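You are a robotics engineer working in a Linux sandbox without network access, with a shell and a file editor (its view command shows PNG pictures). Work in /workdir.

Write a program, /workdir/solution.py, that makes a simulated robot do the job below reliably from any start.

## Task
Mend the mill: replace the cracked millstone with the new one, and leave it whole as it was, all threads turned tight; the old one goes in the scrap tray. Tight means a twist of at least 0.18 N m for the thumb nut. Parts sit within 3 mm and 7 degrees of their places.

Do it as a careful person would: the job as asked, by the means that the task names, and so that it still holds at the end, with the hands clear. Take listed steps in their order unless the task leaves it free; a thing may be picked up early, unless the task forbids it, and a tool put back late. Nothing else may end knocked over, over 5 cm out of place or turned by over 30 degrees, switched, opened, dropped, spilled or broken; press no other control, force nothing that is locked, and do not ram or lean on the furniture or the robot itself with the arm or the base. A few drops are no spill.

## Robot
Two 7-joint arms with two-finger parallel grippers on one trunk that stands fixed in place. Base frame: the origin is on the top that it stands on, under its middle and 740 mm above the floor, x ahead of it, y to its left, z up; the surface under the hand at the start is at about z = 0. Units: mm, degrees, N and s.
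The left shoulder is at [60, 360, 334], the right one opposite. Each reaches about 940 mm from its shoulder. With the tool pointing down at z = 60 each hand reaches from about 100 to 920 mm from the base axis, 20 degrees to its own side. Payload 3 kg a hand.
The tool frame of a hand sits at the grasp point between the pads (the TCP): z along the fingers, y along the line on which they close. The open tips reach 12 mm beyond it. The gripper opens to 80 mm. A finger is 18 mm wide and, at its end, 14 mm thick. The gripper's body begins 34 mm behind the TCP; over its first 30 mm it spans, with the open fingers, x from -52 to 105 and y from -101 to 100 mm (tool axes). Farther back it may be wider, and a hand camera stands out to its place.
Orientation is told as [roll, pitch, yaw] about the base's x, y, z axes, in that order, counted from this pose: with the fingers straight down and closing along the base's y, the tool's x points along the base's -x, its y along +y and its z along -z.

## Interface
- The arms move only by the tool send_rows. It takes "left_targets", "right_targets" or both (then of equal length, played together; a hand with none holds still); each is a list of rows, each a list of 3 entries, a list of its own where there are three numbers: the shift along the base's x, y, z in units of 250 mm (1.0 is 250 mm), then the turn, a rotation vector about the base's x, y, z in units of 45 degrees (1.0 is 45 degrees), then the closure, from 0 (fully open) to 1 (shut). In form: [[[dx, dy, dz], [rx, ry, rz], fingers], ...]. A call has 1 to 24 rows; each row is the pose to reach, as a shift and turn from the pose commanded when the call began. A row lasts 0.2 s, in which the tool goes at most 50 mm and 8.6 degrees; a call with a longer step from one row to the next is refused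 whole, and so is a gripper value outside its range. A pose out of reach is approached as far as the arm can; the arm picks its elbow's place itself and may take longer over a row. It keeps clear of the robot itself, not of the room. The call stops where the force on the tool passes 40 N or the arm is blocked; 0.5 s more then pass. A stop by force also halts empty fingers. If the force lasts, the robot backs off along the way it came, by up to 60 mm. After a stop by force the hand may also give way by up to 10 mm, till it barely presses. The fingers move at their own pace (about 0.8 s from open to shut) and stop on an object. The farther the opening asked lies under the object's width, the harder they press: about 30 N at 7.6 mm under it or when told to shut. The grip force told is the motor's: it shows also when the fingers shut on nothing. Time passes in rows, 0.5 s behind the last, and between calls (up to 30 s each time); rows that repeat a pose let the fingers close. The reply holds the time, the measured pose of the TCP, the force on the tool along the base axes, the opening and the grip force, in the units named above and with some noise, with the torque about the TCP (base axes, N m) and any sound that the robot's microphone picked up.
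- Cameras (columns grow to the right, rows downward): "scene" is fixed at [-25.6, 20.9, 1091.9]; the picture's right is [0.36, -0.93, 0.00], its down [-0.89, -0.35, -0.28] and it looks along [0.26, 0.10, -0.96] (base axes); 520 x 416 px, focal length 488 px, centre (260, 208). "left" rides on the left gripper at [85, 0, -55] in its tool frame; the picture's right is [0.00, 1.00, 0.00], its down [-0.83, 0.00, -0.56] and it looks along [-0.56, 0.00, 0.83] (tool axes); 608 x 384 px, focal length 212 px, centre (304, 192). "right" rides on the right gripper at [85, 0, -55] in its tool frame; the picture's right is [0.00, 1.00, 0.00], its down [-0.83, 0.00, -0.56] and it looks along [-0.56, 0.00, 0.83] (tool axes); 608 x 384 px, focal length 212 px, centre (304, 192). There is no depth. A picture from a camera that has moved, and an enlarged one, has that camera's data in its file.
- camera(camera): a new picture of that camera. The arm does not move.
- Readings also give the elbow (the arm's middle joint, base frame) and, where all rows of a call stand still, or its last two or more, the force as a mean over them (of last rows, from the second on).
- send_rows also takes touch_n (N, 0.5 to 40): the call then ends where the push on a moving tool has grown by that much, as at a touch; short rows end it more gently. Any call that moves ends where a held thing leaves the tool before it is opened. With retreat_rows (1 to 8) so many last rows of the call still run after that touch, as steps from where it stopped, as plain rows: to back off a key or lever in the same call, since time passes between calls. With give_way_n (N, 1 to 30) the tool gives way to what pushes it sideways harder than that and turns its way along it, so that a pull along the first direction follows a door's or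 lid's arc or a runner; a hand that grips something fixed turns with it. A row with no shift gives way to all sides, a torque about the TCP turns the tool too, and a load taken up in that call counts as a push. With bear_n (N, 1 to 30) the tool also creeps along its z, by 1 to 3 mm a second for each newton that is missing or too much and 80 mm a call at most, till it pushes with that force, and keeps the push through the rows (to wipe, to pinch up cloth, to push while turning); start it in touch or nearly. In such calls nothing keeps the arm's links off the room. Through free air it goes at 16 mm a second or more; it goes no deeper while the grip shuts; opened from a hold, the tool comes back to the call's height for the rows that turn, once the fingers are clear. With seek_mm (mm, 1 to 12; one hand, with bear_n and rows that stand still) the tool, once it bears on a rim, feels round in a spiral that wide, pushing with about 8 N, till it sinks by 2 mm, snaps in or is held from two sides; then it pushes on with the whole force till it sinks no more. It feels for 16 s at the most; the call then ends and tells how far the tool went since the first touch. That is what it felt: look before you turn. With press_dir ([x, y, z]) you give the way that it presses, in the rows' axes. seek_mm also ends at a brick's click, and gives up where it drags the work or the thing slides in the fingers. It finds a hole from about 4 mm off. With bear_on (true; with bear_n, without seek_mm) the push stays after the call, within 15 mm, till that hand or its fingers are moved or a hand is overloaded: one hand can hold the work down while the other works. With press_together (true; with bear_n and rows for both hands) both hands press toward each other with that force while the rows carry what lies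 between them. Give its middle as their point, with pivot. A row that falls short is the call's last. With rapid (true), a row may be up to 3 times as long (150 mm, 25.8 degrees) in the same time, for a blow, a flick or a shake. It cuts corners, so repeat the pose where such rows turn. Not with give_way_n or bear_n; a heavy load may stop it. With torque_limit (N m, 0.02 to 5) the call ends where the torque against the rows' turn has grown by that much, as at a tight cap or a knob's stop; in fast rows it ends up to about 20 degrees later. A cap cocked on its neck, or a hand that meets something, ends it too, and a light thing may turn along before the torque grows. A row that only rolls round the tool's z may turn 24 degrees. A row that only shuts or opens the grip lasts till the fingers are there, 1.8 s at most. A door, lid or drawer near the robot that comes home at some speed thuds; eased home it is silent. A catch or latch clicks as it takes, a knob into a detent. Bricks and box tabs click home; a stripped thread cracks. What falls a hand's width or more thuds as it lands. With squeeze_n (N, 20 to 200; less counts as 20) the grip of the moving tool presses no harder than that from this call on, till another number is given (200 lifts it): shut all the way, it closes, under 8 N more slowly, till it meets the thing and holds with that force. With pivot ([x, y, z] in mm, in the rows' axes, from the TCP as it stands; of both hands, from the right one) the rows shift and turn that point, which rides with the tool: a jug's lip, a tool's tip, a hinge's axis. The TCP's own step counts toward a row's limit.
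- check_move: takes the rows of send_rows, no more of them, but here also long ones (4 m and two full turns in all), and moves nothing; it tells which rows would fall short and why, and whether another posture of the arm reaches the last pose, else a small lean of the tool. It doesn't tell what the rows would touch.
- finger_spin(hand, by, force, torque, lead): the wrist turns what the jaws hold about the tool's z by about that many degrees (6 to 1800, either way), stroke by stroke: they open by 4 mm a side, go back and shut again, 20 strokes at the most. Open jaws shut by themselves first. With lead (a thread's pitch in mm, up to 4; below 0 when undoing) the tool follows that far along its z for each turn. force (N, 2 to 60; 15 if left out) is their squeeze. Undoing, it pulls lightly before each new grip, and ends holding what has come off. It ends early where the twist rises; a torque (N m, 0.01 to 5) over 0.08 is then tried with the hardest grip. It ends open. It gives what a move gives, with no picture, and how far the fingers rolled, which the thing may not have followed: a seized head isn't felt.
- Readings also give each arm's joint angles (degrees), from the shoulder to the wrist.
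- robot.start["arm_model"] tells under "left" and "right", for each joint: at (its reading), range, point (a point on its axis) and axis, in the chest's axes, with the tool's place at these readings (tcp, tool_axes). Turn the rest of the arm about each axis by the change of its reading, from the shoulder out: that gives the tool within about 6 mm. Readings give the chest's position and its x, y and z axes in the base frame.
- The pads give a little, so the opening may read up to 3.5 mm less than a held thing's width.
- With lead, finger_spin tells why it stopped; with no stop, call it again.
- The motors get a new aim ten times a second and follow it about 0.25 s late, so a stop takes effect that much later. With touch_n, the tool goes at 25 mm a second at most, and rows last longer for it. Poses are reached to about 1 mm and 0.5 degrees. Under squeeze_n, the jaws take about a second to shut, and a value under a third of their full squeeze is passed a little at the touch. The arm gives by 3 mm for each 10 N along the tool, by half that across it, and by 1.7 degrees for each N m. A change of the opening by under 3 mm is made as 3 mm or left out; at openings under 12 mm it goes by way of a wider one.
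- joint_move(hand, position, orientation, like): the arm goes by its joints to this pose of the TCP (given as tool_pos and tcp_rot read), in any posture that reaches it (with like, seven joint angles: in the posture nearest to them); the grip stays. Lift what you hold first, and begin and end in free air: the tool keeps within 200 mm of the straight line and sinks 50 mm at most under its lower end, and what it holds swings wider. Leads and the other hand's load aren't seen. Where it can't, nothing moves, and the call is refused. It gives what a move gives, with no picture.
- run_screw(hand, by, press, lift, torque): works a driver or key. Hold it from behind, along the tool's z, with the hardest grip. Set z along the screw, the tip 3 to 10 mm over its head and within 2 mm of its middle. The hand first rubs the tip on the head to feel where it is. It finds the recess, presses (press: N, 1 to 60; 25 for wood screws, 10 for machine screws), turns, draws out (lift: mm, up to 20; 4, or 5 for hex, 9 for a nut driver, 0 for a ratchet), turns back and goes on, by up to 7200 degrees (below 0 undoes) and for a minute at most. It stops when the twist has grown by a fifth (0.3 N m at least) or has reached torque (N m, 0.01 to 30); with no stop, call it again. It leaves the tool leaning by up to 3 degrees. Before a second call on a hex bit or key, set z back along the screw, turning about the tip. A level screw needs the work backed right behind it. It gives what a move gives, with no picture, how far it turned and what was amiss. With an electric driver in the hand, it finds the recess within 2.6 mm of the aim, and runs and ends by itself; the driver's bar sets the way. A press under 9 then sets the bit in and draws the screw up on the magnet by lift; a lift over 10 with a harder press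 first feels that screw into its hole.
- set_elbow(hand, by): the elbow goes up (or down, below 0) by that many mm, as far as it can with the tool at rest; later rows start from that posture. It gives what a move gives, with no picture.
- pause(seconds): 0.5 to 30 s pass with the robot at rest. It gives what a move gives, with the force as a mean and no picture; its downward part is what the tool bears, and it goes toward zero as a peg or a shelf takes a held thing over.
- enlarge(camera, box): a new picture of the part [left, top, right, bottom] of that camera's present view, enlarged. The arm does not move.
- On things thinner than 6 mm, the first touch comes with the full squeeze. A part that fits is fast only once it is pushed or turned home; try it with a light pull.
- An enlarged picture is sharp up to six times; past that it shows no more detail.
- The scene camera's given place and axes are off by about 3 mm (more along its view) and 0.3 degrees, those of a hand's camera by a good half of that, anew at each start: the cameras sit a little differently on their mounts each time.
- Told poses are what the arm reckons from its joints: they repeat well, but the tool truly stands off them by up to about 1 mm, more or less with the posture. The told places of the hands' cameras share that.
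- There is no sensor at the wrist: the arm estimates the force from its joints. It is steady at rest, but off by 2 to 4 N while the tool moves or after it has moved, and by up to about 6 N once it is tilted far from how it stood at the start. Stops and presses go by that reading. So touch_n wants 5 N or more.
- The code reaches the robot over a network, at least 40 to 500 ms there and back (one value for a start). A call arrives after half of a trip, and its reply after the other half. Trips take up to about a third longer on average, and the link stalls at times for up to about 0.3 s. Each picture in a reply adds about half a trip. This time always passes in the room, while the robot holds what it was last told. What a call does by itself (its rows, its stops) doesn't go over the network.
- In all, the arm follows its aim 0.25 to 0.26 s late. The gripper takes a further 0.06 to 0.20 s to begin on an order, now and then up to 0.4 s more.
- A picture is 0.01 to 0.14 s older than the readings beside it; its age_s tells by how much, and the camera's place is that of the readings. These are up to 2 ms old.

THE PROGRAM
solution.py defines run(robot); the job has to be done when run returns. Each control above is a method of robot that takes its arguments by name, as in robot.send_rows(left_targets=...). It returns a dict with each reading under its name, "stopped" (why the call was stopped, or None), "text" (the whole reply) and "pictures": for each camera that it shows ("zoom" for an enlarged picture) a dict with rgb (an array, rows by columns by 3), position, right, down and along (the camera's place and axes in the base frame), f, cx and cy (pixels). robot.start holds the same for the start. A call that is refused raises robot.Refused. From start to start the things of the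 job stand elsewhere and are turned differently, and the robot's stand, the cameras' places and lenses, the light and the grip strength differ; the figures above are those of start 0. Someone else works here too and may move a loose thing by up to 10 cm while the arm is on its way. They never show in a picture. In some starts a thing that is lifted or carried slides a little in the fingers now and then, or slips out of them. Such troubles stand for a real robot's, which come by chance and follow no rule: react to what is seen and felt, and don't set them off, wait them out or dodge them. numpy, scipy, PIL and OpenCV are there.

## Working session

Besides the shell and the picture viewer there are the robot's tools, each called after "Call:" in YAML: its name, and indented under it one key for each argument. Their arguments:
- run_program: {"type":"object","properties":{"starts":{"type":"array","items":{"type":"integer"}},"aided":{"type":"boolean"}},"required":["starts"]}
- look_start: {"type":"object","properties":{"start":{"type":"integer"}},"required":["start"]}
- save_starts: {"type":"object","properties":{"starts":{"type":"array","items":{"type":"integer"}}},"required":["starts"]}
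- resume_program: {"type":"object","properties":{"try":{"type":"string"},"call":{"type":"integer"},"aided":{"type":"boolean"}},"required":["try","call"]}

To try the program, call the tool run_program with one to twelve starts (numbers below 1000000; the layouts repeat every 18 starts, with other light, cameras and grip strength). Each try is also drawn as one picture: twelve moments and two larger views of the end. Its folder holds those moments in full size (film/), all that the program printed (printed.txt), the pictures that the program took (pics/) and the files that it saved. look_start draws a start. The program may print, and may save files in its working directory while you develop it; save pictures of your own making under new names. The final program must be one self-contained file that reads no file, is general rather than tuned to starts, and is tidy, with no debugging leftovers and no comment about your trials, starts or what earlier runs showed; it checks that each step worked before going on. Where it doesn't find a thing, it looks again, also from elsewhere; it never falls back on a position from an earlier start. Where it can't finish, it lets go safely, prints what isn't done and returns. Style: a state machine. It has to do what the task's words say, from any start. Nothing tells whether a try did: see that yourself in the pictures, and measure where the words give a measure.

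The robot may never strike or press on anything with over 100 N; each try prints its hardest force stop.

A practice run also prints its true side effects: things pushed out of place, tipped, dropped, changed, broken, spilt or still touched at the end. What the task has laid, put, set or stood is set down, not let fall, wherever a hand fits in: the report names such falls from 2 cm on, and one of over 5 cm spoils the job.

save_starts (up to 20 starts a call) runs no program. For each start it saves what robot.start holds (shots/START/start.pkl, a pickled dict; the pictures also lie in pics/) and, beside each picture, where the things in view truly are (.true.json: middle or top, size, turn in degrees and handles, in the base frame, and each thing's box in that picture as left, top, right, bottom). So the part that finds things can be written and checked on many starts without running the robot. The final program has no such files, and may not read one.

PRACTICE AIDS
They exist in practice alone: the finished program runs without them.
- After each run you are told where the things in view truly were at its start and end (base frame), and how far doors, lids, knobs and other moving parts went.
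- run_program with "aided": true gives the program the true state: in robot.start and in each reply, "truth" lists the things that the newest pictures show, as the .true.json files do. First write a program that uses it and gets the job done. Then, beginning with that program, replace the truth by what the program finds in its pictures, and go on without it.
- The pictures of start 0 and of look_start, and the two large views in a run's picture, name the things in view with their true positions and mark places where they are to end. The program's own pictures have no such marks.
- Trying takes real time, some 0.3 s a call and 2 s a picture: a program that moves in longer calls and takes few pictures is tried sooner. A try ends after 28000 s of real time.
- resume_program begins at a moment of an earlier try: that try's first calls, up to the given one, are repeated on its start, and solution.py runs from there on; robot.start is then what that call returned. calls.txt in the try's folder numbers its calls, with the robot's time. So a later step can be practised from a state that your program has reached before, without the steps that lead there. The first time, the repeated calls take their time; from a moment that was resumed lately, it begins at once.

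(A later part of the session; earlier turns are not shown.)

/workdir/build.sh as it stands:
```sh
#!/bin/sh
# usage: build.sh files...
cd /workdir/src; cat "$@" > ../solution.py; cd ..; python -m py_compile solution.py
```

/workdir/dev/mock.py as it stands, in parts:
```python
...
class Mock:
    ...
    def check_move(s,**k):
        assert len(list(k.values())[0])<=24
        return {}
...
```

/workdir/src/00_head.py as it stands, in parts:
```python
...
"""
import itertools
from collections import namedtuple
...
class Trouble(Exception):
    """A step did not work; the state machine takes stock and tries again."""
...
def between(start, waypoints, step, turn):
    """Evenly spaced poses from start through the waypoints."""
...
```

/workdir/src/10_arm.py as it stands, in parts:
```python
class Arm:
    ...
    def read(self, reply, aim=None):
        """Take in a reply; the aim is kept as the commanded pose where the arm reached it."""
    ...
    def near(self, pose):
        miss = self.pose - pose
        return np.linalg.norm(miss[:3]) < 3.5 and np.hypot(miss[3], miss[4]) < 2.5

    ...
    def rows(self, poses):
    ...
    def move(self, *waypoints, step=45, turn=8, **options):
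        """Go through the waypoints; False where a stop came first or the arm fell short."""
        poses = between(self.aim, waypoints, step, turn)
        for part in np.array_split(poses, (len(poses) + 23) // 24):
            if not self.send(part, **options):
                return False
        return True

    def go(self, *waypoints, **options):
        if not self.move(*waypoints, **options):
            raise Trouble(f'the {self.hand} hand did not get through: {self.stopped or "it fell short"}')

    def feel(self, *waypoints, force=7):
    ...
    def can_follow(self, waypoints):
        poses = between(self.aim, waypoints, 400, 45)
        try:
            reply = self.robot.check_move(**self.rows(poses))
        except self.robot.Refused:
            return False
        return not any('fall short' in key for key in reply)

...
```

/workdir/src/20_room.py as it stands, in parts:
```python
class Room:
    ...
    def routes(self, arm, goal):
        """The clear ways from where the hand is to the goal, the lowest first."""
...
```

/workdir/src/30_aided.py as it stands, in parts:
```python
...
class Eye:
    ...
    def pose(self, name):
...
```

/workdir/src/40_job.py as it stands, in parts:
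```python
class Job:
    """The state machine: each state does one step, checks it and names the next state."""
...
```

Call:
run_program:
  starts: [6]
  aided: true

```text
start 6: the program crashed; ended at 27 s after 49 calls; force stops 0; side effects: none; picture: runs/015_start6/film.png
truly, at the start (base frame, mm): new millstone middle [285.0, 279.0, 8.0], turned -176.0 degrees; runner stone middle [210.0, 200.0, 107.0], turned -90.0 degrees; mill crank middle [210.0, 161.0, 142.0], turned -90.0 degrees; thumb nut middle [210.0, 200.0, 145.0], turned -90.0 degrees; cracked millstone middle [210.0, 200.0, 72.0], turned -90.0 degrees; scrap tray top [272.0, -111.0, 4.0], turned -104.0 degrees; leaflet middle [498.0, 404.0, 133.0], turned -92.0 degrees
truly, at the end (base frame, mm): new millstone middle [285.0, 279.0, 8.0], turned -176.0 degrees; runner stone middle [210.0, 200.0, 107.0], turned -90.0 degrees; mill crank middle [210.0, 161.0, 142.0], turned -90.0 degrees; thumb nut middle [210.0, 200.0, 145.0], turned -90.0 degrees; cracked millstone middle [210.0, 200.0, 72.0], turned -90.0 degrees; scrap tray top [272.0, -111.0, 4.0], turned -104.0 degrees; poppy seed mill middle [198.0, 200.0, 75.0], turned -90.0 degrees; scrap tray middle [272.0, -111.0, 15.0], turned -104.0 degrees; leaflet middle [498.0, 404.0, 133.0], turned -92.0 degrees
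left [-130.7  -37.1   -2.8  122.7   -1.7   94.4    1.8]
[-127.7  -24.9   -6.3  133.9   -2.8   71.1    2.2]
[-30, -10, 10, 30, 50, 70, 90, 110, 130, 150, 170, 190, 210, 230, 250]
[-126.5  -13.1   -7.9  127.4   -2.    65.8    1.3]
[-30, -10, 10, 30, 50, 70, 90, 110, 130, 150, 170, 190, 210, 230, 250]
spin+ []
spin- []
True [210.2 199.7 154.9  59.9   0.1] stopped in row 2 (right hand): the force on the tool changed by as much as was a
[('poppy seed mill', [198.0, 200.0, 75.0])]
[210.2 199.7 155.   59.9   0.1] [1.68, 5.04, -10.62]
[('poppy seed mill', [198.0, 200.0, 75.0])]
Traceback (most recent call last):
  File "solution.py", line 947, in run
    R.go(np.array([210., 200, 230, 60, 0]), np.array([300., 100, 230, 60, 0])); R.go(np.array([300., 100, 230, 245, 0]), turn=23)
    ~~~~^^^^^^^^^^^^^^^^^^^^^^^^^^^^^^^^^^^^^^^^^^^^^^^^^^^^^^^^^^^^^^^^^^^^^^
  File "solution.py", line 175, in go
    raise Trouble(f'the {self.hand} hand did not get through: {self.stopped or "it fell short"}')
<run_path>.Trouble: the right hand did not get through: it fell short
```

View /workdir/m.png

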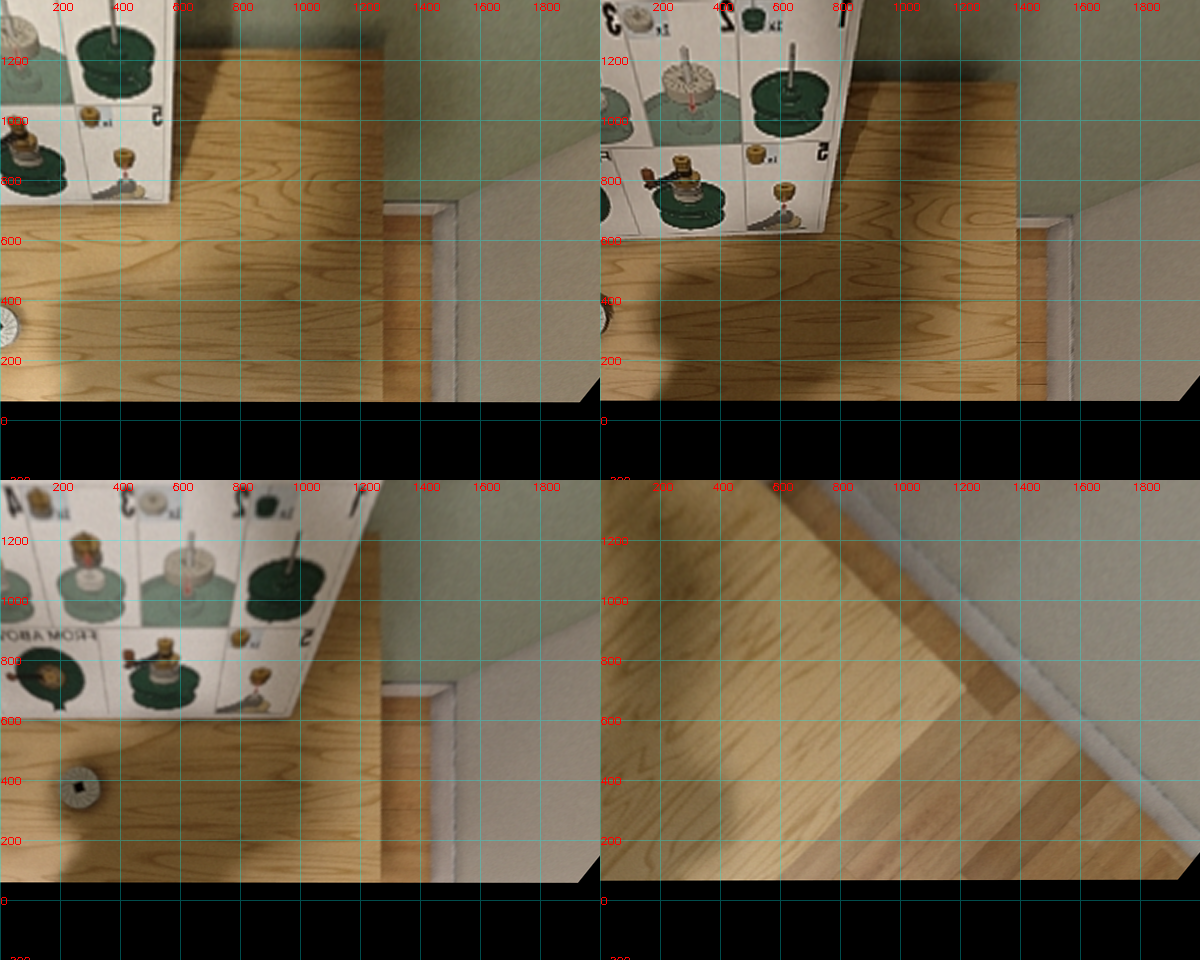

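```bash
cd /workdir; python - <<'E'
s=open('src/10_arm.py').read()
s=s.replace('''        if not self.move(*waypoints, **options):
            raise Trouble(f'the {self.hand} hand did not get through: {self.stopped or "it fell short"}')
''','''        """Go through free air, and take out what a touch has left between aim and pose."""
        self.move(*waypoints, **options)
        miss = np.linalg.norm((self.pose - waypoints[-1])[:3])
        if not self.stopped and 1.2 < miss < 12:
            self.aim, self.aim_turned = self.pose, self.turned
            self.move(waypoints[-1])
        if not (self.arrived and self.near(waypoints[-1])):
            raise Trouble(f'the {self.hand} hand did not get through: {self.stopped or "it fell short"}')
''')
open('src/10_arm.py','w').write(s)
E
cat > src/probe.py <<'E'
def run(robot):
    job = Job(robot); L, R = job.left, job.right
    L.go(np.array([330., 520, 520, 0, 0]))
    def chk(tag, way, turn=45):
        try:
            rep = robot.check_move(**R.rows(between(R.aim, way, 400, turn)))
            print(tag, [v[:200] for k, v in rep.items() if 'short' in k])
        except robot.Refused as e:
            print(tag, 'REFUSED', str(e)[:200])
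    R.go(np.array([330., 0, 330, 0, 0]))
    R.go(np.array([330., 0, 330, 235, 0]), turn=23)
    for turn in (45, 15):
        chk('long', [np.array([330., 0, 430, 235, 0]), np.array([370., 60, 430, 0, 34])], turn)
    chk('long0', [np.array([330., 0, 430, 235, 0]), np.array([370., 60, 430, 0, 0])])
    print(len(list(job.room.routes(R, np.array([370., 60, 430, 0, 34])))))
    R.go(np.array([330., 0, 430, 235, 0]), np.array([370., 60, 430, 0, 34])); print(R.pose)
    R.go(np.array([220., -160, 200, 30, 45]))
    for p in ((118, -210), (125, -190), (135, -180)):
        print(p, [(y, t) for y in (15, 45, 75, 105) for t in (20, 30, 38, 45) if R.can_follow([np.array([*p, 120., y, t]), np.array([*p, 28., y, t])])])
E
./build.sh 00_head.py 10_arm.py 20_room.py 30_aided.py 40_job.py probe.py; sed -i 's/^import itertools/import itertools\nimport numpy; numpy.set_printoptions(precision=1, suppress=True)/' solution.py
```

```text
(no output)
```

Call:
run_program:
  starts: [11]
  aided: true

```text
start 11: the program ran to its end; ended at 40 s after 58 calls; force stops 0; side effects: none; picture: runs/016_start11/film.png
truly, at the start (base frame, mm): new millstone middle [184.0, 103.0, 8.0], turned -18.0 degrees; runner stone middle [219.0, -7.0, 107.0], turned -135.0 degrees; mill crank middle [192.0, -35.0, 142.0], turned -135.0 degrees; thumb nut middle [219.0, -7.0, 145.0], turned -135.0 degrees; cracked millstone middle [219.0, -7.0, 72.0], turned -135.0 degrees; leaflet middle [605.0, 151.0, 133.0], turned -136.0 degrees
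truly, at the end (base frame, mm): new millstone middle [184.0, 103.0, 8.0], turned -18.0 degrees; runner stone middle [219.0, -7.0, 107.0], turned -135.0 degrees; mill crank middle [192.0, -35.0, 142.0], turned -135.0 degrees; thumb nut middle [219.0, -7.0, 145.0], turned -135.0 degrees; cracked millstone middle [219.0, -7.0, 72.0], turned -135.0 degrees; scrap tray top [118.0, -210.0, 4.0], turned -108.0 degrees; scrap tray middle [118.0, -210.0, 15.0], turned -108.0 degrees; poppy seed mill middle [211.0, 2.0, 75.0], turned -135.0 degrees
long []
long []
long0 []
7
[370.7  60.3 430.7  -0.1  34.1]
(118, -210) [(15, 38), (15, 45), (45, 38), (45, 45), (75, 38), (75, 45), (105, 30), (105, 38), (105, 45)]
(125, -190) [(15, 30), (15, 38), (15, 45), (45, 30), (45, 38), (45, 45), (75, 30), (75, 38), (75, 45), (105, 30), (105, 38), (105, 45)]
(135, -180) [(15, 30), (15, 38), (15, 45), (45, 20), (45, 30), (45, 38), (45, 45), (75, 20), (75, 30), (75, 38), (75, 45), (105, 20), (105, 30), (105, 38), (105, 45)]
```

```bash
cd /workdir && ls -la . src dev runs && cat build.sh && cat src/00_head.py src/10_arm.py
```

```text
.:
total 8172
drwxr-xr-x  9 agent agent    4096 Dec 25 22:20 .
drwxr-xr-x 22 root  root     4096 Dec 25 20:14 ..
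drwxr-xr-x  2 agent agent    4096 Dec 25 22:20 __pycache__
-rwxr-xr-x  1 agent agent     121 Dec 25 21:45 build.sh
drwxr-xr-x  2 agent agent    4096 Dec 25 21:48 dev
-rw-r--r--  1 agent agent 1228677 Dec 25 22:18 m.png
-rw-r--r--  1 agent agent 3274809 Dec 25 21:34 m0.png
-rw-r--r--  1 agent agent 3771078 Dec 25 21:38 m1.png
drwxr-xr-x  2 agent agent    4096 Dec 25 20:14 pics
drwxr-xr-x 31 agent agent    4096 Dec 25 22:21 runs
drwxr-xr-x 20 agent agent    4096 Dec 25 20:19 shots
-rw-r--r--  1 agent agent   44845 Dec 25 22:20 solution.py
drwxr-xr-x  2 agent agent    4096 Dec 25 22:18 src
drwxr-xr-x  3 agent agent    4096 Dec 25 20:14 start0
-rw-r--r--  1 agent agent     664 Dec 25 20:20 tab.py

dev:
total 48
drwxr-xr-x 2 agent agent 4096 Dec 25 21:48 .
drwxr-xr-x 9 agent agent 4096 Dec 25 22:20 ..
-rw-r--r-- 1 agent agent 2579 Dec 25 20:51 base.py
-rw-r--r-- 1 agent agent  897 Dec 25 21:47 dbg1.py
-rw-r--r-- 1 agent agent  691 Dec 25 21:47 dbg2.py
-rw-r--r-- 1 agent agent  946 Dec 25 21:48 dbg3.py
-rw-r--r-- 1 agent agent 2345 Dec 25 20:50 kin.py
-rw-r--r-- 1 agent agent  666 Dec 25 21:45 layouts.py
-rw-r--r-- 1 agent agent 4724 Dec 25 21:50 mock.py
-rw-r--r-- 1 agent agent  614 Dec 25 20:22 mont.py
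-rw-r--r-- 1 agent agent 1573 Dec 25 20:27 util.py

runs:
total 124
drwxr-xr-x 31 agent agent 4096 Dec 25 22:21 .
drwxr-xr-x  9 agent agent 4096 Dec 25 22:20 ..
drwxr-xr-x  4 agent agent 4096 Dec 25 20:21 002_start0
drwxr-xr-x  4 agent agent 4096 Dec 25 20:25 003_start0
drwxr-xr-x  4 agent agent 4096 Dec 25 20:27 004_start0
drwxr-xr-x  4 agent agent 4096 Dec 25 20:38 005_start0
drwxr-xr-x  4 agent agent 4096 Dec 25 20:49 006_start0
drwxr-xr-x  4 agent agent 4096 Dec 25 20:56 007_start0
drwxr-xr-x  4 agent agent 4096 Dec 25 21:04 008_start0
drwxr-xr-x  4 agent agent 4096 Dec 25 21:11 009_start0
drwxr-xr-x  4 agent agent 4096 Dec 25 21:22 010_start0
drwxr-xr-x  3 agent agent 4096 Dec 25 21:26 011_start0
drwxr-xr-x  4 agent agent 4096 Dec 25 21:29 012_start1
drwxr-xr-x  4 agent agent 4096 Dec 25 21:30 012_start10
drwxr-xr-x  4 agent agent 4096 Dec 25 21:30 012_start11
drwxr-xr-x  4 agent agent 4096 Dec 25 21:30 012_start13
drwxr-xr-x  4 agent agent 4096 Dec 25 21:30 012_start14
drwxr-xr-x  4 agent agent 4096 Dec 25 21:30 012_start15
drwxr-xr-x  4 agent agent 4096 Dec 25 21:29 012_start16
drwxr-xr-x  4 agent agent 4096 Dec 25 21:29 012_start3
drwxr-xr-x  4 agent agent 4096 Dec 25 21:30 012_start6
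drwxr-xr-x  4 agent agent 4096 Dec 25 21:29 012_start8
drwxr-xr-x  4 agent agent 4096 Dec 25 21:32 013_start6
drwxr-xr-x  4 agent agent 4096 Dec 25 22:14 014_start1
drwxr-xr-x  4 agent agent 4096 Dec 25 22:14 014_start11
drwxr-xr-x  4 agent agent 4096 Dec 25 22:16 014_start14
drwxr-xr-x  4 agent agent 4096 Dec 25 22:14 014_start3
drwxr-xr-x  4 agent agent 4096 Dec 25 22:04 014_start6
drwxr-xr-x  4 agent agent 4096 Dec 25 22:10 014_start8
drwxr-xr-x  4 agent agent 4096 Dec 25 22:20 015_start6
drwxr-xr-x  4 agent agent 4096 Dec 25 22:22 016_start11

src:
total 64
drwxr-xr-x 2 agent agent  4096 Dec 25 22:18 .
drwxr-xr-x 9 agent agent  4096 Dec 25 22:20 ..
-rw-r--r-- 1 agent agent  4134 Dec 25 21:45 00_head.py
-rw-r--r-- 1 agent agent  8024 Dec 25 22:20 10_arm.py
-rw-r--r-- 1 agent agent  5873 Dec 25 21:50 20_room.py
-rw-r--r-- 1 agent agent  3268 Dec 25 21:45 30_aided.py
-rw-r--r-- 1 agent agent 22373 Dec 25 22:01 40_job.py
-rw-r--r-- 1 agent agent  1108 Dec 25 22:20 probe.py
#!/bin/sh
# usage: build.sh files...
cd /workdir/src; cat "$@" > ../solution.py; cd ..; python -m py_compile solution.py
"""Mend the poppy seed mill: swap the cracked millstone for the new one.

Lengths are in mm and angles in degrees, in the base frame.  A pose, of a hand or of a
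thing, is the array (x, y, z, yaw, tilt): a turn by tilt about y, then by yaw about z.
A thing's origin lies on its axis, at its underside.
"""
import itertools
from collections import namedtuple

import cv2
import numpy as np
from scipy import ndimage, optimize
from scipy.spatial.transform import Rotation

NUT, CRANK, RUNNER, OLD, NEW = 'thumb nut', 'crank', 'runner stone', 'cracked millstone', 'new millstone'
MILL, TRAY, LEAFLET = 'mill', 'scrap tray', 'leaflet'

# seat: height of the underside on the mill; grasp: height of the TCP over the underside;
# width: across the jaws; opening: of the jaws on the way in; period: turn after which the
# part fits again (0: any turn); solids: upright cylinders (x, y, radius, bottom, top).
Part = namedtuple('Part', 'seat grasp width opening period solids')
MILLSTONE = Part(64, 16.5, 58, 80, 90, [(0, 0, 29, 0, 16)])
PARTS = {
    OLD: MILLSTONE,
    NEW: MILLSTONE,
    RUNNER: Part(80, 54, 14, 34, 90, [(0, 0, 29, 0, 36), (0, 0, 11, 36, 53)]),
    CRANK: Part(120, 14.5, 30, 50, 360,
                [(0, 0, 15, 0, 14), (28, 0, 9, 0, 8), (46, 0, 9, 0, 8), (64, 0, 9, 0, 8), (82, 0, 11, 0, 44)]),
    NUT: Part(134, 21, 30, 50, 0, [(0, 0, 15, 0, 22)]),
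}
MILL_SOLIDS = [(0, 0, 65, 0, 15), (0, 0, 71, 15, 60), (0, -72, 15, 38, 60), (0, -84, 15, 38, 58)]
SPINDLE_TOP = 150
PAN_FLOOR = 50
TRAY_SIZE, TRAY_FLOOR = (140, 110, 30), 4
LEAFLET_SIZE = (420, 193, 265)
PITCH = 1.25            # of the spindle's thread
THREAD = 7.4            # how far the nut travels on it
STONE_TILT = 45         # lean of the hand that lets the spindle pass between palm and camera
TWIST = 0.26            # N m that the nut is tightened with
DOWN = np.diag([-1., 1., -1.])


class Trouble(Exception):
    """A step did not work; the state machine takes stock and tries again."""


def wrap(angle, period=360):
    return (np.asarray(angle) + period / 2) % period - period / 2


def bearing(v):
    return np.degrees(np.arctan2(v[..., 1], v[..., 0]))


def shifted(pose, ahead=0., aside=0., up=0., turn=0., lean=0.):
    """The pose moved along its own heading, across it and upward, then turned."""
    c, s = np.cos(np.radians(pose[3])), np.sin(np.radians(pose[3]))
    return pose + np.array([c * ahead - s * aside, s * ahead + c * aside, up, turn, lean])


def rotation(pose):
    pose = np.asarray(pose, float)
    yaw, tilt = np.radians(pose[..., 3]), np.radians(pose[..., 4])
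    c, s, ct, st = np.cos(yaw), np.sin(yaw), np.cos(tilt), np.sin(tilt)
    rows = np.stack([c * ct, -s, c * st, s * ct, c, s * st, -st, 0 * c, ct], -1)
    return rows.reshape(pose.shape[:-1] + (3, 3))


def place(points, pose):
    """Points of a thing's own frame in the base frame, for one pose or many."""
    pose = np.asarray(pose, float)
    return np.asarray(points, float) @ rotation(pose).swapaxes(-1, -2) + pose[..., None, :3]


def between(start, waypoints, step, turn):
    """Evenly spaced poses from start through the waypoints."""
    poses = []
    for goal in waypoints:
        way = goal - start
        n = int(np.ceil(max(np.linalg.norm(way[:3]) / step, np.hypot(way[3], way[4]) / turn, 1e-6)))
        poses += [start + way * (i + 1) / n for i in range(n)]
        start = goal
    return np.array(poses)


class Grip(namedtuple('Grip', 'ahead aside up spin tilt')):
    """How a part sits in the hand: the hand's offset and lean when the part is level."""

    def hand_pose(self, part_pose):
        level = np.append(part_pose[:3], [part_pose[3] - self.spin, self.tilt])
        return shifted(level, self.ahead, self.aside, self.up)

    def part_points(self, points):
        """Points of the part in the frame of the hand's pose."""
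        hand = self.hand_pose(np.zeros(5))
        return (np.asarray(points, float) - hand[:3]) @ rotation(hand)


def plain_grip(name, spin, tilt=0):
    """The grip that puts the middle of the pads on the part."""
    return Grip(4 * np.sin(np.radians(tilt)), 0, PARTS[name].grasp, spin, tilt)


class Arm:
    """One arm: its readings, its kinematics and its straight moves."""

    def __init__(self, robot, hand):
        self.robot, self.hand = robot, hand
        self.side = 1 if hand == 'right' else -1
        model, chest = robot.start['arm_model'][hand], np.array(robot.start['chest position'])
        self.rest, self.limits = np.array(model['at']), np.array(model['range'])
        self.pivots, self.axes = np.array(model['point']) + chest, np.array(model['axis'])
        self.axes /= np.linalg.norm(self.axes, axis=1, keepdims=True)
        self.rest_tcp = np.array(model['tcp']) + chest
        self.rest_axes = Rotation.from_matrix(np.array(model['tool_axes']).T).as_matrix()
        self.shoulder = self.pivots[0]
        self.opening = 80.
        self.held = self.grip = None
        self.read(robot.start)

    def read(self, reply, aim=None):
        """Take in a reply; the aim is kept as the commanded pose where the arm reached it."""
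        self.stopped = reply['stopped'] or ''
        self.width = reply[self.hand + '_width']
        self.joints = np.array(reply[self.hand + '_joint angles'])
        position = np.array(reply[self.hand + '_tool_pos'])
        self.turned = Rotation.from_euler('xyz', reply[self.hand + '_tcp_rot'], degrees=True).as_matrix()
        yaw = bearing(self.turned[:, 1]) - 90
        wound = self.azimuth(position) - self.side * self.joints[6]
        tilt = np.degrees(np.arctan2(-self.turned[2, 0], self.turned[2, 2]))
        self.pose = np.append(position, [wound + wrap(yaw - wound), tilt])
        self.arrived = aim is not None and not self.stopped and self.near(aim)
        self.aim, self.aim_turned = (aim, rotation(aim)) if self.arrived else (self.pose, self.turned)

    def near(self, pose):
        miss = self.pose - pose
        return np.linalg.norm(miss[:3]) < 3.5 and np.hypot(miss[3], miss[4]) < 2.5

    def azimuth(self, point):
        return bearing(np.asarray(point)[..., :2] - self.shoulder[:2])

    def unwound(self, pose):
        """The pose with its yaw counted within the wrist's range, or None."""
        middle = self.azimuth(pose) + self.side * 45
        off = wrap(pose[3] - middle)
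        return np.array([*pose[:3], middle + off, pose[4]]) if abs(off) < 170 else None

    def rows(self, poses):
        rows, last = [], np.zeros(3)
        for pose in poses:
            turn = Rotation.from_matrix(rotation(pose) @ self.aim_turned.T).as_rotvec(degrees=True)
            if turn @ last < -90 ** 2 / 2:
                turn *= 1 - 360 / np.linalg.norm(turn)
            rows.append([((pose[:3] - self.aim[:3]) / 250).tolist(), (turn / 45).tolist(), 1 - self.opening / 80])
            last = turn
        return {self.hand + '_targets': rows}

    def send(self, poses, **options):
        self.read(self.robot.send_rows(**self.rows(poses), **options), poses[-1])
        if self.held and self.width < PARTS[self.held].width - 4.5:
            raise Slipped(self.held)
        return self.arrived

    def move(self, *waypoints, step=45, turn=8, **options):
        """Go through the waypoints; False where a stop came first or the arm fell short."""
        poses = between(self.aim, waypoints, step, turn)
        for part in np.array_split(poses, (len(poses) + 23) // 24):
            if not self.send(part, **options):
                return False
        return True

    def go(self, *waypoints, **options):
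        """Go through free air, and take out what a touch has left between aim and pose."""
        self.move(*waypoints, **options)
        miss = np.linalg.norm((self.pose - waypoints[-1])[:3])
        if not self.stopped and 1.2 < miss < 12:
            self.aim, self.aim_turned = self.pose, self.turned
            self.move(waypoints[-1])
        if not (self.arrived and self.near(waypoints[-1])):
            raise Trouble(f'the {self.hand} hand did not get through: {self.stopped or "it fell short"}')

    def feel(self, *waypoints, force=7):
        """Creep through the waypoints; True where the hand touched something."""
        return not self.move(*waypoints, step=5, turn=4, touch_n=force)

    def jaws(self, opening):
        self.opening = float(np.clip(opening, 0, 80))
        self.send([self.aim])

    def release(self):
        self.held = self.grip = None
        self.jaws(self.width + 14)

    def can_follow(self, waypoints):
        poses = between(self.aim, waypoints, 400, 45)
        try:
            reply = self.robot.check_move(**self.rows(poses))
        except self.robot.Refused:
            return False
        return not any('fall short' in key for key in reply)

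    def forward(self, joints):
        """TCP, tool axes and the joints' points and axes, for many postures at once."""
        turned, shift = np.tile(np.eye(3), (len(joints), 1, 1)), np.zeros((len(joints), 3))
        points, axes = [], []
        for pivot, axis, angle in zip(self.pivots, self.axes, np.radians(joints - self.rest).T):
            points.append(turned @ pivot + shift)
            axes.append(turned @ axis)
            k, angle = np.cross(np.eye(3), axis), angle[:, None, None]
            turned = turned @ (np.eye(3) + np.sin(angle) * k + (1 - np.cos(angle)) * k @ k)
            shift = points[-1] - turned @ pivot
        return turned @ self.rest_tcp + shift, turned @ self.rest_axes, np.stack(points, 1), np.stack(axes, 1)

    def postures(self, poses):
        """For each pose: how many degrees the joints have to spare, and points along the forearm."""
        azimuth = self.azimuth(poses)
        joints = np.tile([0., 15, 10, 120, 0, 70, 0], (len(poses), 1))
        joints[:, 0], joints[:, 6] = self.side * azimuth - 10, self.side * (azimuth - poses[:, 3])
        low, high = self.limits.T
        for k in range(45):
            tcp, tool, points, axes = self.forward(joints)
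            twist = Rotation.from_matrix(rotation(poses) @ DOWN @ tool.swapaxes(1, 2)).as_rotvec()
            miss = np.concatenate([(poses[:, :3] - tcp) / 300, twist], 1)[..., None]
            jacobian = np.concatenate([np.cross(axes, tcp[:, None] - points) / 300, axes], 2).swapaxes(1, 2)
            inverse = jacobian.swapaxes(1, 2) @ np.linalg.inv(jacobian @ jacobian.swapaxes(1, 2) + 2e-3 * np.eye(6))
            centring = -0.3 * (k < 35) * ((2 * joints - low - high) / (high - low))[..., None] ** 5
            change = (inverse @ (miss - jacobian @ centring) + centring)[..., 0]
            change /= np.maximum(1, np.abs(change).max(1, keepdims=True) / 0.4)
            joints = np.clip(joints + np.degrees(change), low + 1, high - 1)
        spare = np.minimum(np.minimum(joints - low, high - joints).min(1), joints[:, 3] - 28)
        spare[np.linalg.norm(miss[..., 0], axis=1) > 0.005] = -1
        along = np.linspace(0, 1, 5)[:, None]
        return spare, points[:, None, 5] * (1 - along) + points[:, None, 3] * along

    def spheres(self, opening, name=None, grip=None):
        """Spheres (x, y, z, radius) that cover the hand and its load, in the frame of the hand's pose."""
        spheres = [(0, side * (opening / 2 + out), z, radius)
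                   for side in (-1, 1) for out, z, radius in ((7, -5, 10), (10, 10, 11), (14, 24, 13))]
        spheres += [(0, y, 52, 19) for y in np.linspace(-85, 85, 9)]
        spheres += [(0, y, 82, 28) for y in np.linspace(-76, 76, 6)]
        spheres += [(37, 0, 61, 22), (-93, 0, 66, 25), (-55, 0, 82, 16), (0, 0, 135, 48), (0, 0, 180, 50), (0, 0, 225, 50)]
        if name:
            around = np.radians(np.arange(0, 360, 30))
            rims = [(x + radius * np.cos(a), y + radius * np.sin(a), z)
                    for x, y, radius, bottom, top in PARTS[name].solids for z in (bottom, top)
                    for a in (around if radius > 12 else around[::3])]
            spheres += [(*point, 0) for point in grip.part_points(rims + [(0, 0, 0)])]
        return np.array(spheres, float)


class Slipped(Trouble):
    def __init__(self, name):
        super().__init__(f'the {name} slipped out of the fingers')
```

```bash
cd /workdir && cat src/20_room.py src/30_aided.py
```

```text
class Room:
    """What stands where, and how much room a hand has among it."""

    CELL, CORNER, SHAPE = 10, np.array([-300, -800]), (130, 170)

    def __init__(self, arms):
        self.arms = arms
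        self.poses = {}
        self.mounted = [OLD, RUNNER, CRANK, NUT]
        self.bare = np.zeros(self.SHAPE, bool)
        self.to_edge = np.full(self.SHAPE, 1e3)

    def cells(self):
        xy = self.CORNER + self.CELL * np.stack(np.indices(self.SHAPE), -1)
        return np.dstack([xy, np.zeros(self.SHAPE)])

    def lookup(self, grid, points):
        index = np.clip(np.round((points[..., :2] - self.CORNER) / self.CELL).astype(int), 0, np.array(self.SHAPE) - 1)
        return grid[index[..., 0], index[..., 1]]

    def add_bare(self, seen):
        """Note where bare table was seen; a hand stays within its outline, clear of the walls."""
        self.bare |= ndimage.binary_opening(seen, iterations=2)
        labels, _ = ndimage.label(self.bare)
        largest = labels == 1 + np.argmax(np.bincount(labels.ravel(), minlength=2)[1:])
        outline = np.zeros(self.SHAPE, np.uint8)
        if largest.any():
            cv2.fillConvexPoly(outline, cv2.convexHull(np.argwhere(largest)[:, ::-1].astype(np.int32)), 1)
            self.to_edge = self.CELL * ndimage.distance_transform_edt(outline)

    def seat(self, name, yaw=None):
        mill = self.poses[MILL]
        return np.array([mill[0], mill[1], PARTS[name].seat, mill[3] if yaw is None else yaw, 0])

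    def cylinders(self, skip):
        things = [(np.append(arm.shoulder[:2], [0, 0, 0]), [(0, 0, 88, 0, 400)]) for arm in self.arms]
        things.append((np.zeros(5), [(-10, 0, 62, 0, 70), (-10, 0, 45, 0, 1100)]))
        if MILL in self.poses:
            things.append((self.poses[MILL], MILL_SOLIDS))
            if 'spindle' not in skip:
                things.append((self.poses[MILL], [(0, 0, 4, 0, SPINDLE_TOP), (0, 0, 21, 0, PARTS[OLD].seat)]))
        things += [(self.poses[name], part.solids) for name, part in PARTS.items()
                   if name in self.poses and name not in skip]
        return np.array([(*place([(x, y, 0)], pose)[0, :2], radius, pose[2] + bottom, pose[2] + top)
                         for pose, solids in things for x, y, radius, bottom, top in solids])

    def distance(self, points, skip=()):
        """From each point to the nearest obstacle."""
        def outside(a, b):
            return np.hypot(np.maximum(a, 0), np.maximum(b, 0)) + np.minimum(np.maximum(a, b), 0)

        def local(name):
            return np.abs((points - self.poses[name][:3]) @ rotation(self.poses[name]))

        z = points[..., 2]
        nearest = self.lookup(self.to_edge, points).copy()
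        for x, y, radius, bottom, top in self.cylinders(skip):
            radial = np.hypot(points[..., 0] - x, points[..., 1] - y) - radius
            nearest = np.minimum(nearest, outside(radial, np.maximum(bottom - z, z - top)))
        if TRAY in self.poses:
            u, (length, width, height) = local(TRAY), TRAY_SIZE
            wall = np.abs(outside(u[..., 0] - length / 2 + 2, u[..., 1] - width / 2 + 2)) - 2
            nearest = np.minimum(nearest, outside(wall, z - height))
        if LEAFLET in self.poses:
            u, (length, depth, height) = local(LEAFLET), LEAFLET_SIZE
            slope = (u[..., 1] * height + (z - height) * depth / 2) / np.hypot(height, depth / 2)
            nearest = np.minimum(nearest, outside(u[..., 0] - length / 2, np.maximum(slope, z - height)) - 8)
        return nearest

    def clearance(self, poses, spheres, skip=()):
        return (self.distance(place(spheres[:, :3], poses), skip) - spheres[:, 3]).min(-1)

    def routes(self, arm, goal):
        """The clear ways from where the hand is to the goal, the lowest first."""
        spheres = arm.spheres(max(arm.opening, arm.width), arm.held, arm.grip)
        start = arm.aim
        needed = min(22, self.clearance(np.array([start, goal]), spheres).min() - 2)
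        vias = [None] + ([self.poses[MILL][:2]] if MILL in self.poses else [])
        for via, height in itertools.product(vias, max(start[2], goal[2]) + np.array([0, 30, 70, 120, 180, 250, 320])):
            way = [np.array([*pose[:2], height, *pose[3:]]) for pose in (start, goal)] + [goal]
            if via is not None:
                way.insert(1, np.array([*via, *(way[0] + way[1])[2:] / 2]))
            if self.clearance(between(start, way, 15, 6), spheres).min() >= needed:
                yield way

    def rank(self, arm, options, skip=(), least=2):
        """The options that are clear and within the arm's reach, the best first."""
        clear = []
        for option in options:
            first = arm.unwound(option.poses[0])
            if first is not None:
                poses = np.array(option.poses) + first - option.poses[0]
                free = self.clearance(between(poses[0], poses, 25, 15), option.spheres, skip).min()
                if free > least:
                    cost = option.cost + 3 * max(0, 22 - free) + 0.05 * abs(first[3] - arm.aim[3])
                    clear.append(option._replace(cost=cost, poses=poses))
        clear = sorted(clear, key=lambda option: option.cost)[:160]
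        if not clear:
            return []
        spare, forearm = arm.postures(np.array([option.poses[k] for option in clear for k in (0, -1)]))
        spare = spare.reshape(-1, 2).min(1)
        free = (self.distance(forearm[:, :3], skip) - 60).reshape(len(clear), -1).min(1)
        costs = [option.cost for option in clear] + 2.5 * np.maximum(0, 25 - spare) + np.maximum(0, 30 - free)
        return [clear[k]._replace(cost=costs[k]) for k in np.argsort(costs) if spare[k] > least + 2 and free[k] > least]


# poses: from a pose in free air to the pose of the work; spheres: the hand and its load.
Option = namedtuple('Option', 'cost poses spheres grip')


import pickle
NAMES = {NUT: 'thumb nut', CRANK: 'mill crank', RUNNER: 'runner stone', OLD: 'cracked millstone', NEW: 'new millstone',
         MILL: 'poppy seed mill', TRAY: 'scrap tray', LEAFLET: 'leaflet'}
LOG = []


class Eye:
    def __init__(self, robot, room):
        self.robot, self.room = robot, room
        self.truth = {}
        self.note(robot.start)
        self.mount = {}
        for arm in room.arms:
            pic = robot.start['pictures'][arm.hand]
            self.mount[arm.hand] = dict(position=(pic['position'] - arm.pose[:3]) @ arm.turned, f=pic['f'],
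                                        axes=np.array([pic['right'], pic['down'], pic['along']]) @ arm.turned)

    def note(self, reply):
        self.now = {}
        for t in reply['truth']:
            if 'centre' in t or t['name'] not in self.now:
                self.now[t['name']] = t
        self.truth.update(self.now)

    def look(self, arm, tag, point=None, half=None):
        if point is None:
            reply = self.robot.camera(camera=arm.hand)
        else:
            m = self.mount[arm.hand]
            d = m['axes'] @ ((point[:3] - arm.pose[:3]) @ arm.turned - m['position'])
            c, r = np.array([304, 192]) + m['f'] * d[:2] / d[2], np.clip(m['f'] * half / d[2], 32, 192)
            size = np.array([r * 608 / 384, r])
            c = np.clip(c, size, np.array([608, 384]) - size)
            reply = self.robot.enlarge(camera=arm.hand, box=[int(round(v)) for v in (*(c - size), *(c + size))])
        self.note(reply)
        LOG.append(dict(tag=tag, hand=arm.hand, pose=arm.pose, turned=arm.turned, width=arm.width, held=arm.held,
                        grip=arm.grip and tuple(arm.grip), truth=self.now, mounted=list(self.room.mounted), time=reply.get('time')))
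        pickle.dump(LOG, open('log.pkl', 'wb'))

    def pose(self, name):
        t = self.truth[NAMES[name]]
        c = t.get('centre', t.get('top'))
        pose = np.array([c[0], c[1], t.get('foot_top_z', [0])[0], t['yaw'], 0.])
        if name == CRANK:
            pose = shifted(pose, -39)
        if name == MILL:
            pose = shifted(pose, 0, 12)
        return pose

    def find(self, arm, name, guess):
        self.look(arm, 'find ' + name, guess[:3] + (0, 0, 20), {TRAY: 110, CRANK: 100, MILL: 95}.get(name, 60))
        if NAMES[name] not in self.now:
            return None
        if self.now[NAMES[name]].get('tilt', 0) > 8:
            print('TILTED', self.now[NAMES[name]])
        return self.pose(name)

    def in_hand(self, arm, tag):
        name, grip = arm.held, arm.grip
        self.look(arm, tag + ' ' + name, place(grip.part_points([(0, 0, 5)]), arm.pose)[0], 55)
        t = self.truth[NAMES[name]]
        pose = self.pose(name)
        pose[2] = t['centre'][2] - t['size'][2] / 2
        off = (arm.pose[:3] - pose[:3]) @ rotation(np.array([0, 0, 0, arm.pose[3], 0]))
        spin = grip.spin + wrap(pose[3] - arm.pose[3] - grip.spin, PARTS[name].period) if PARTS[name].period else grip.spin
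        print('   in hand', tag, name, (off - grip[:3]).round(1), round(spin - grip.spin, 1), t['tilt'], arm.width)
        if name == CRANK:
            off[2] = grip.up if t['tilt'] else off[2]
        return Grip(off[0], 0, off[2], spin, grip.tilt)
```

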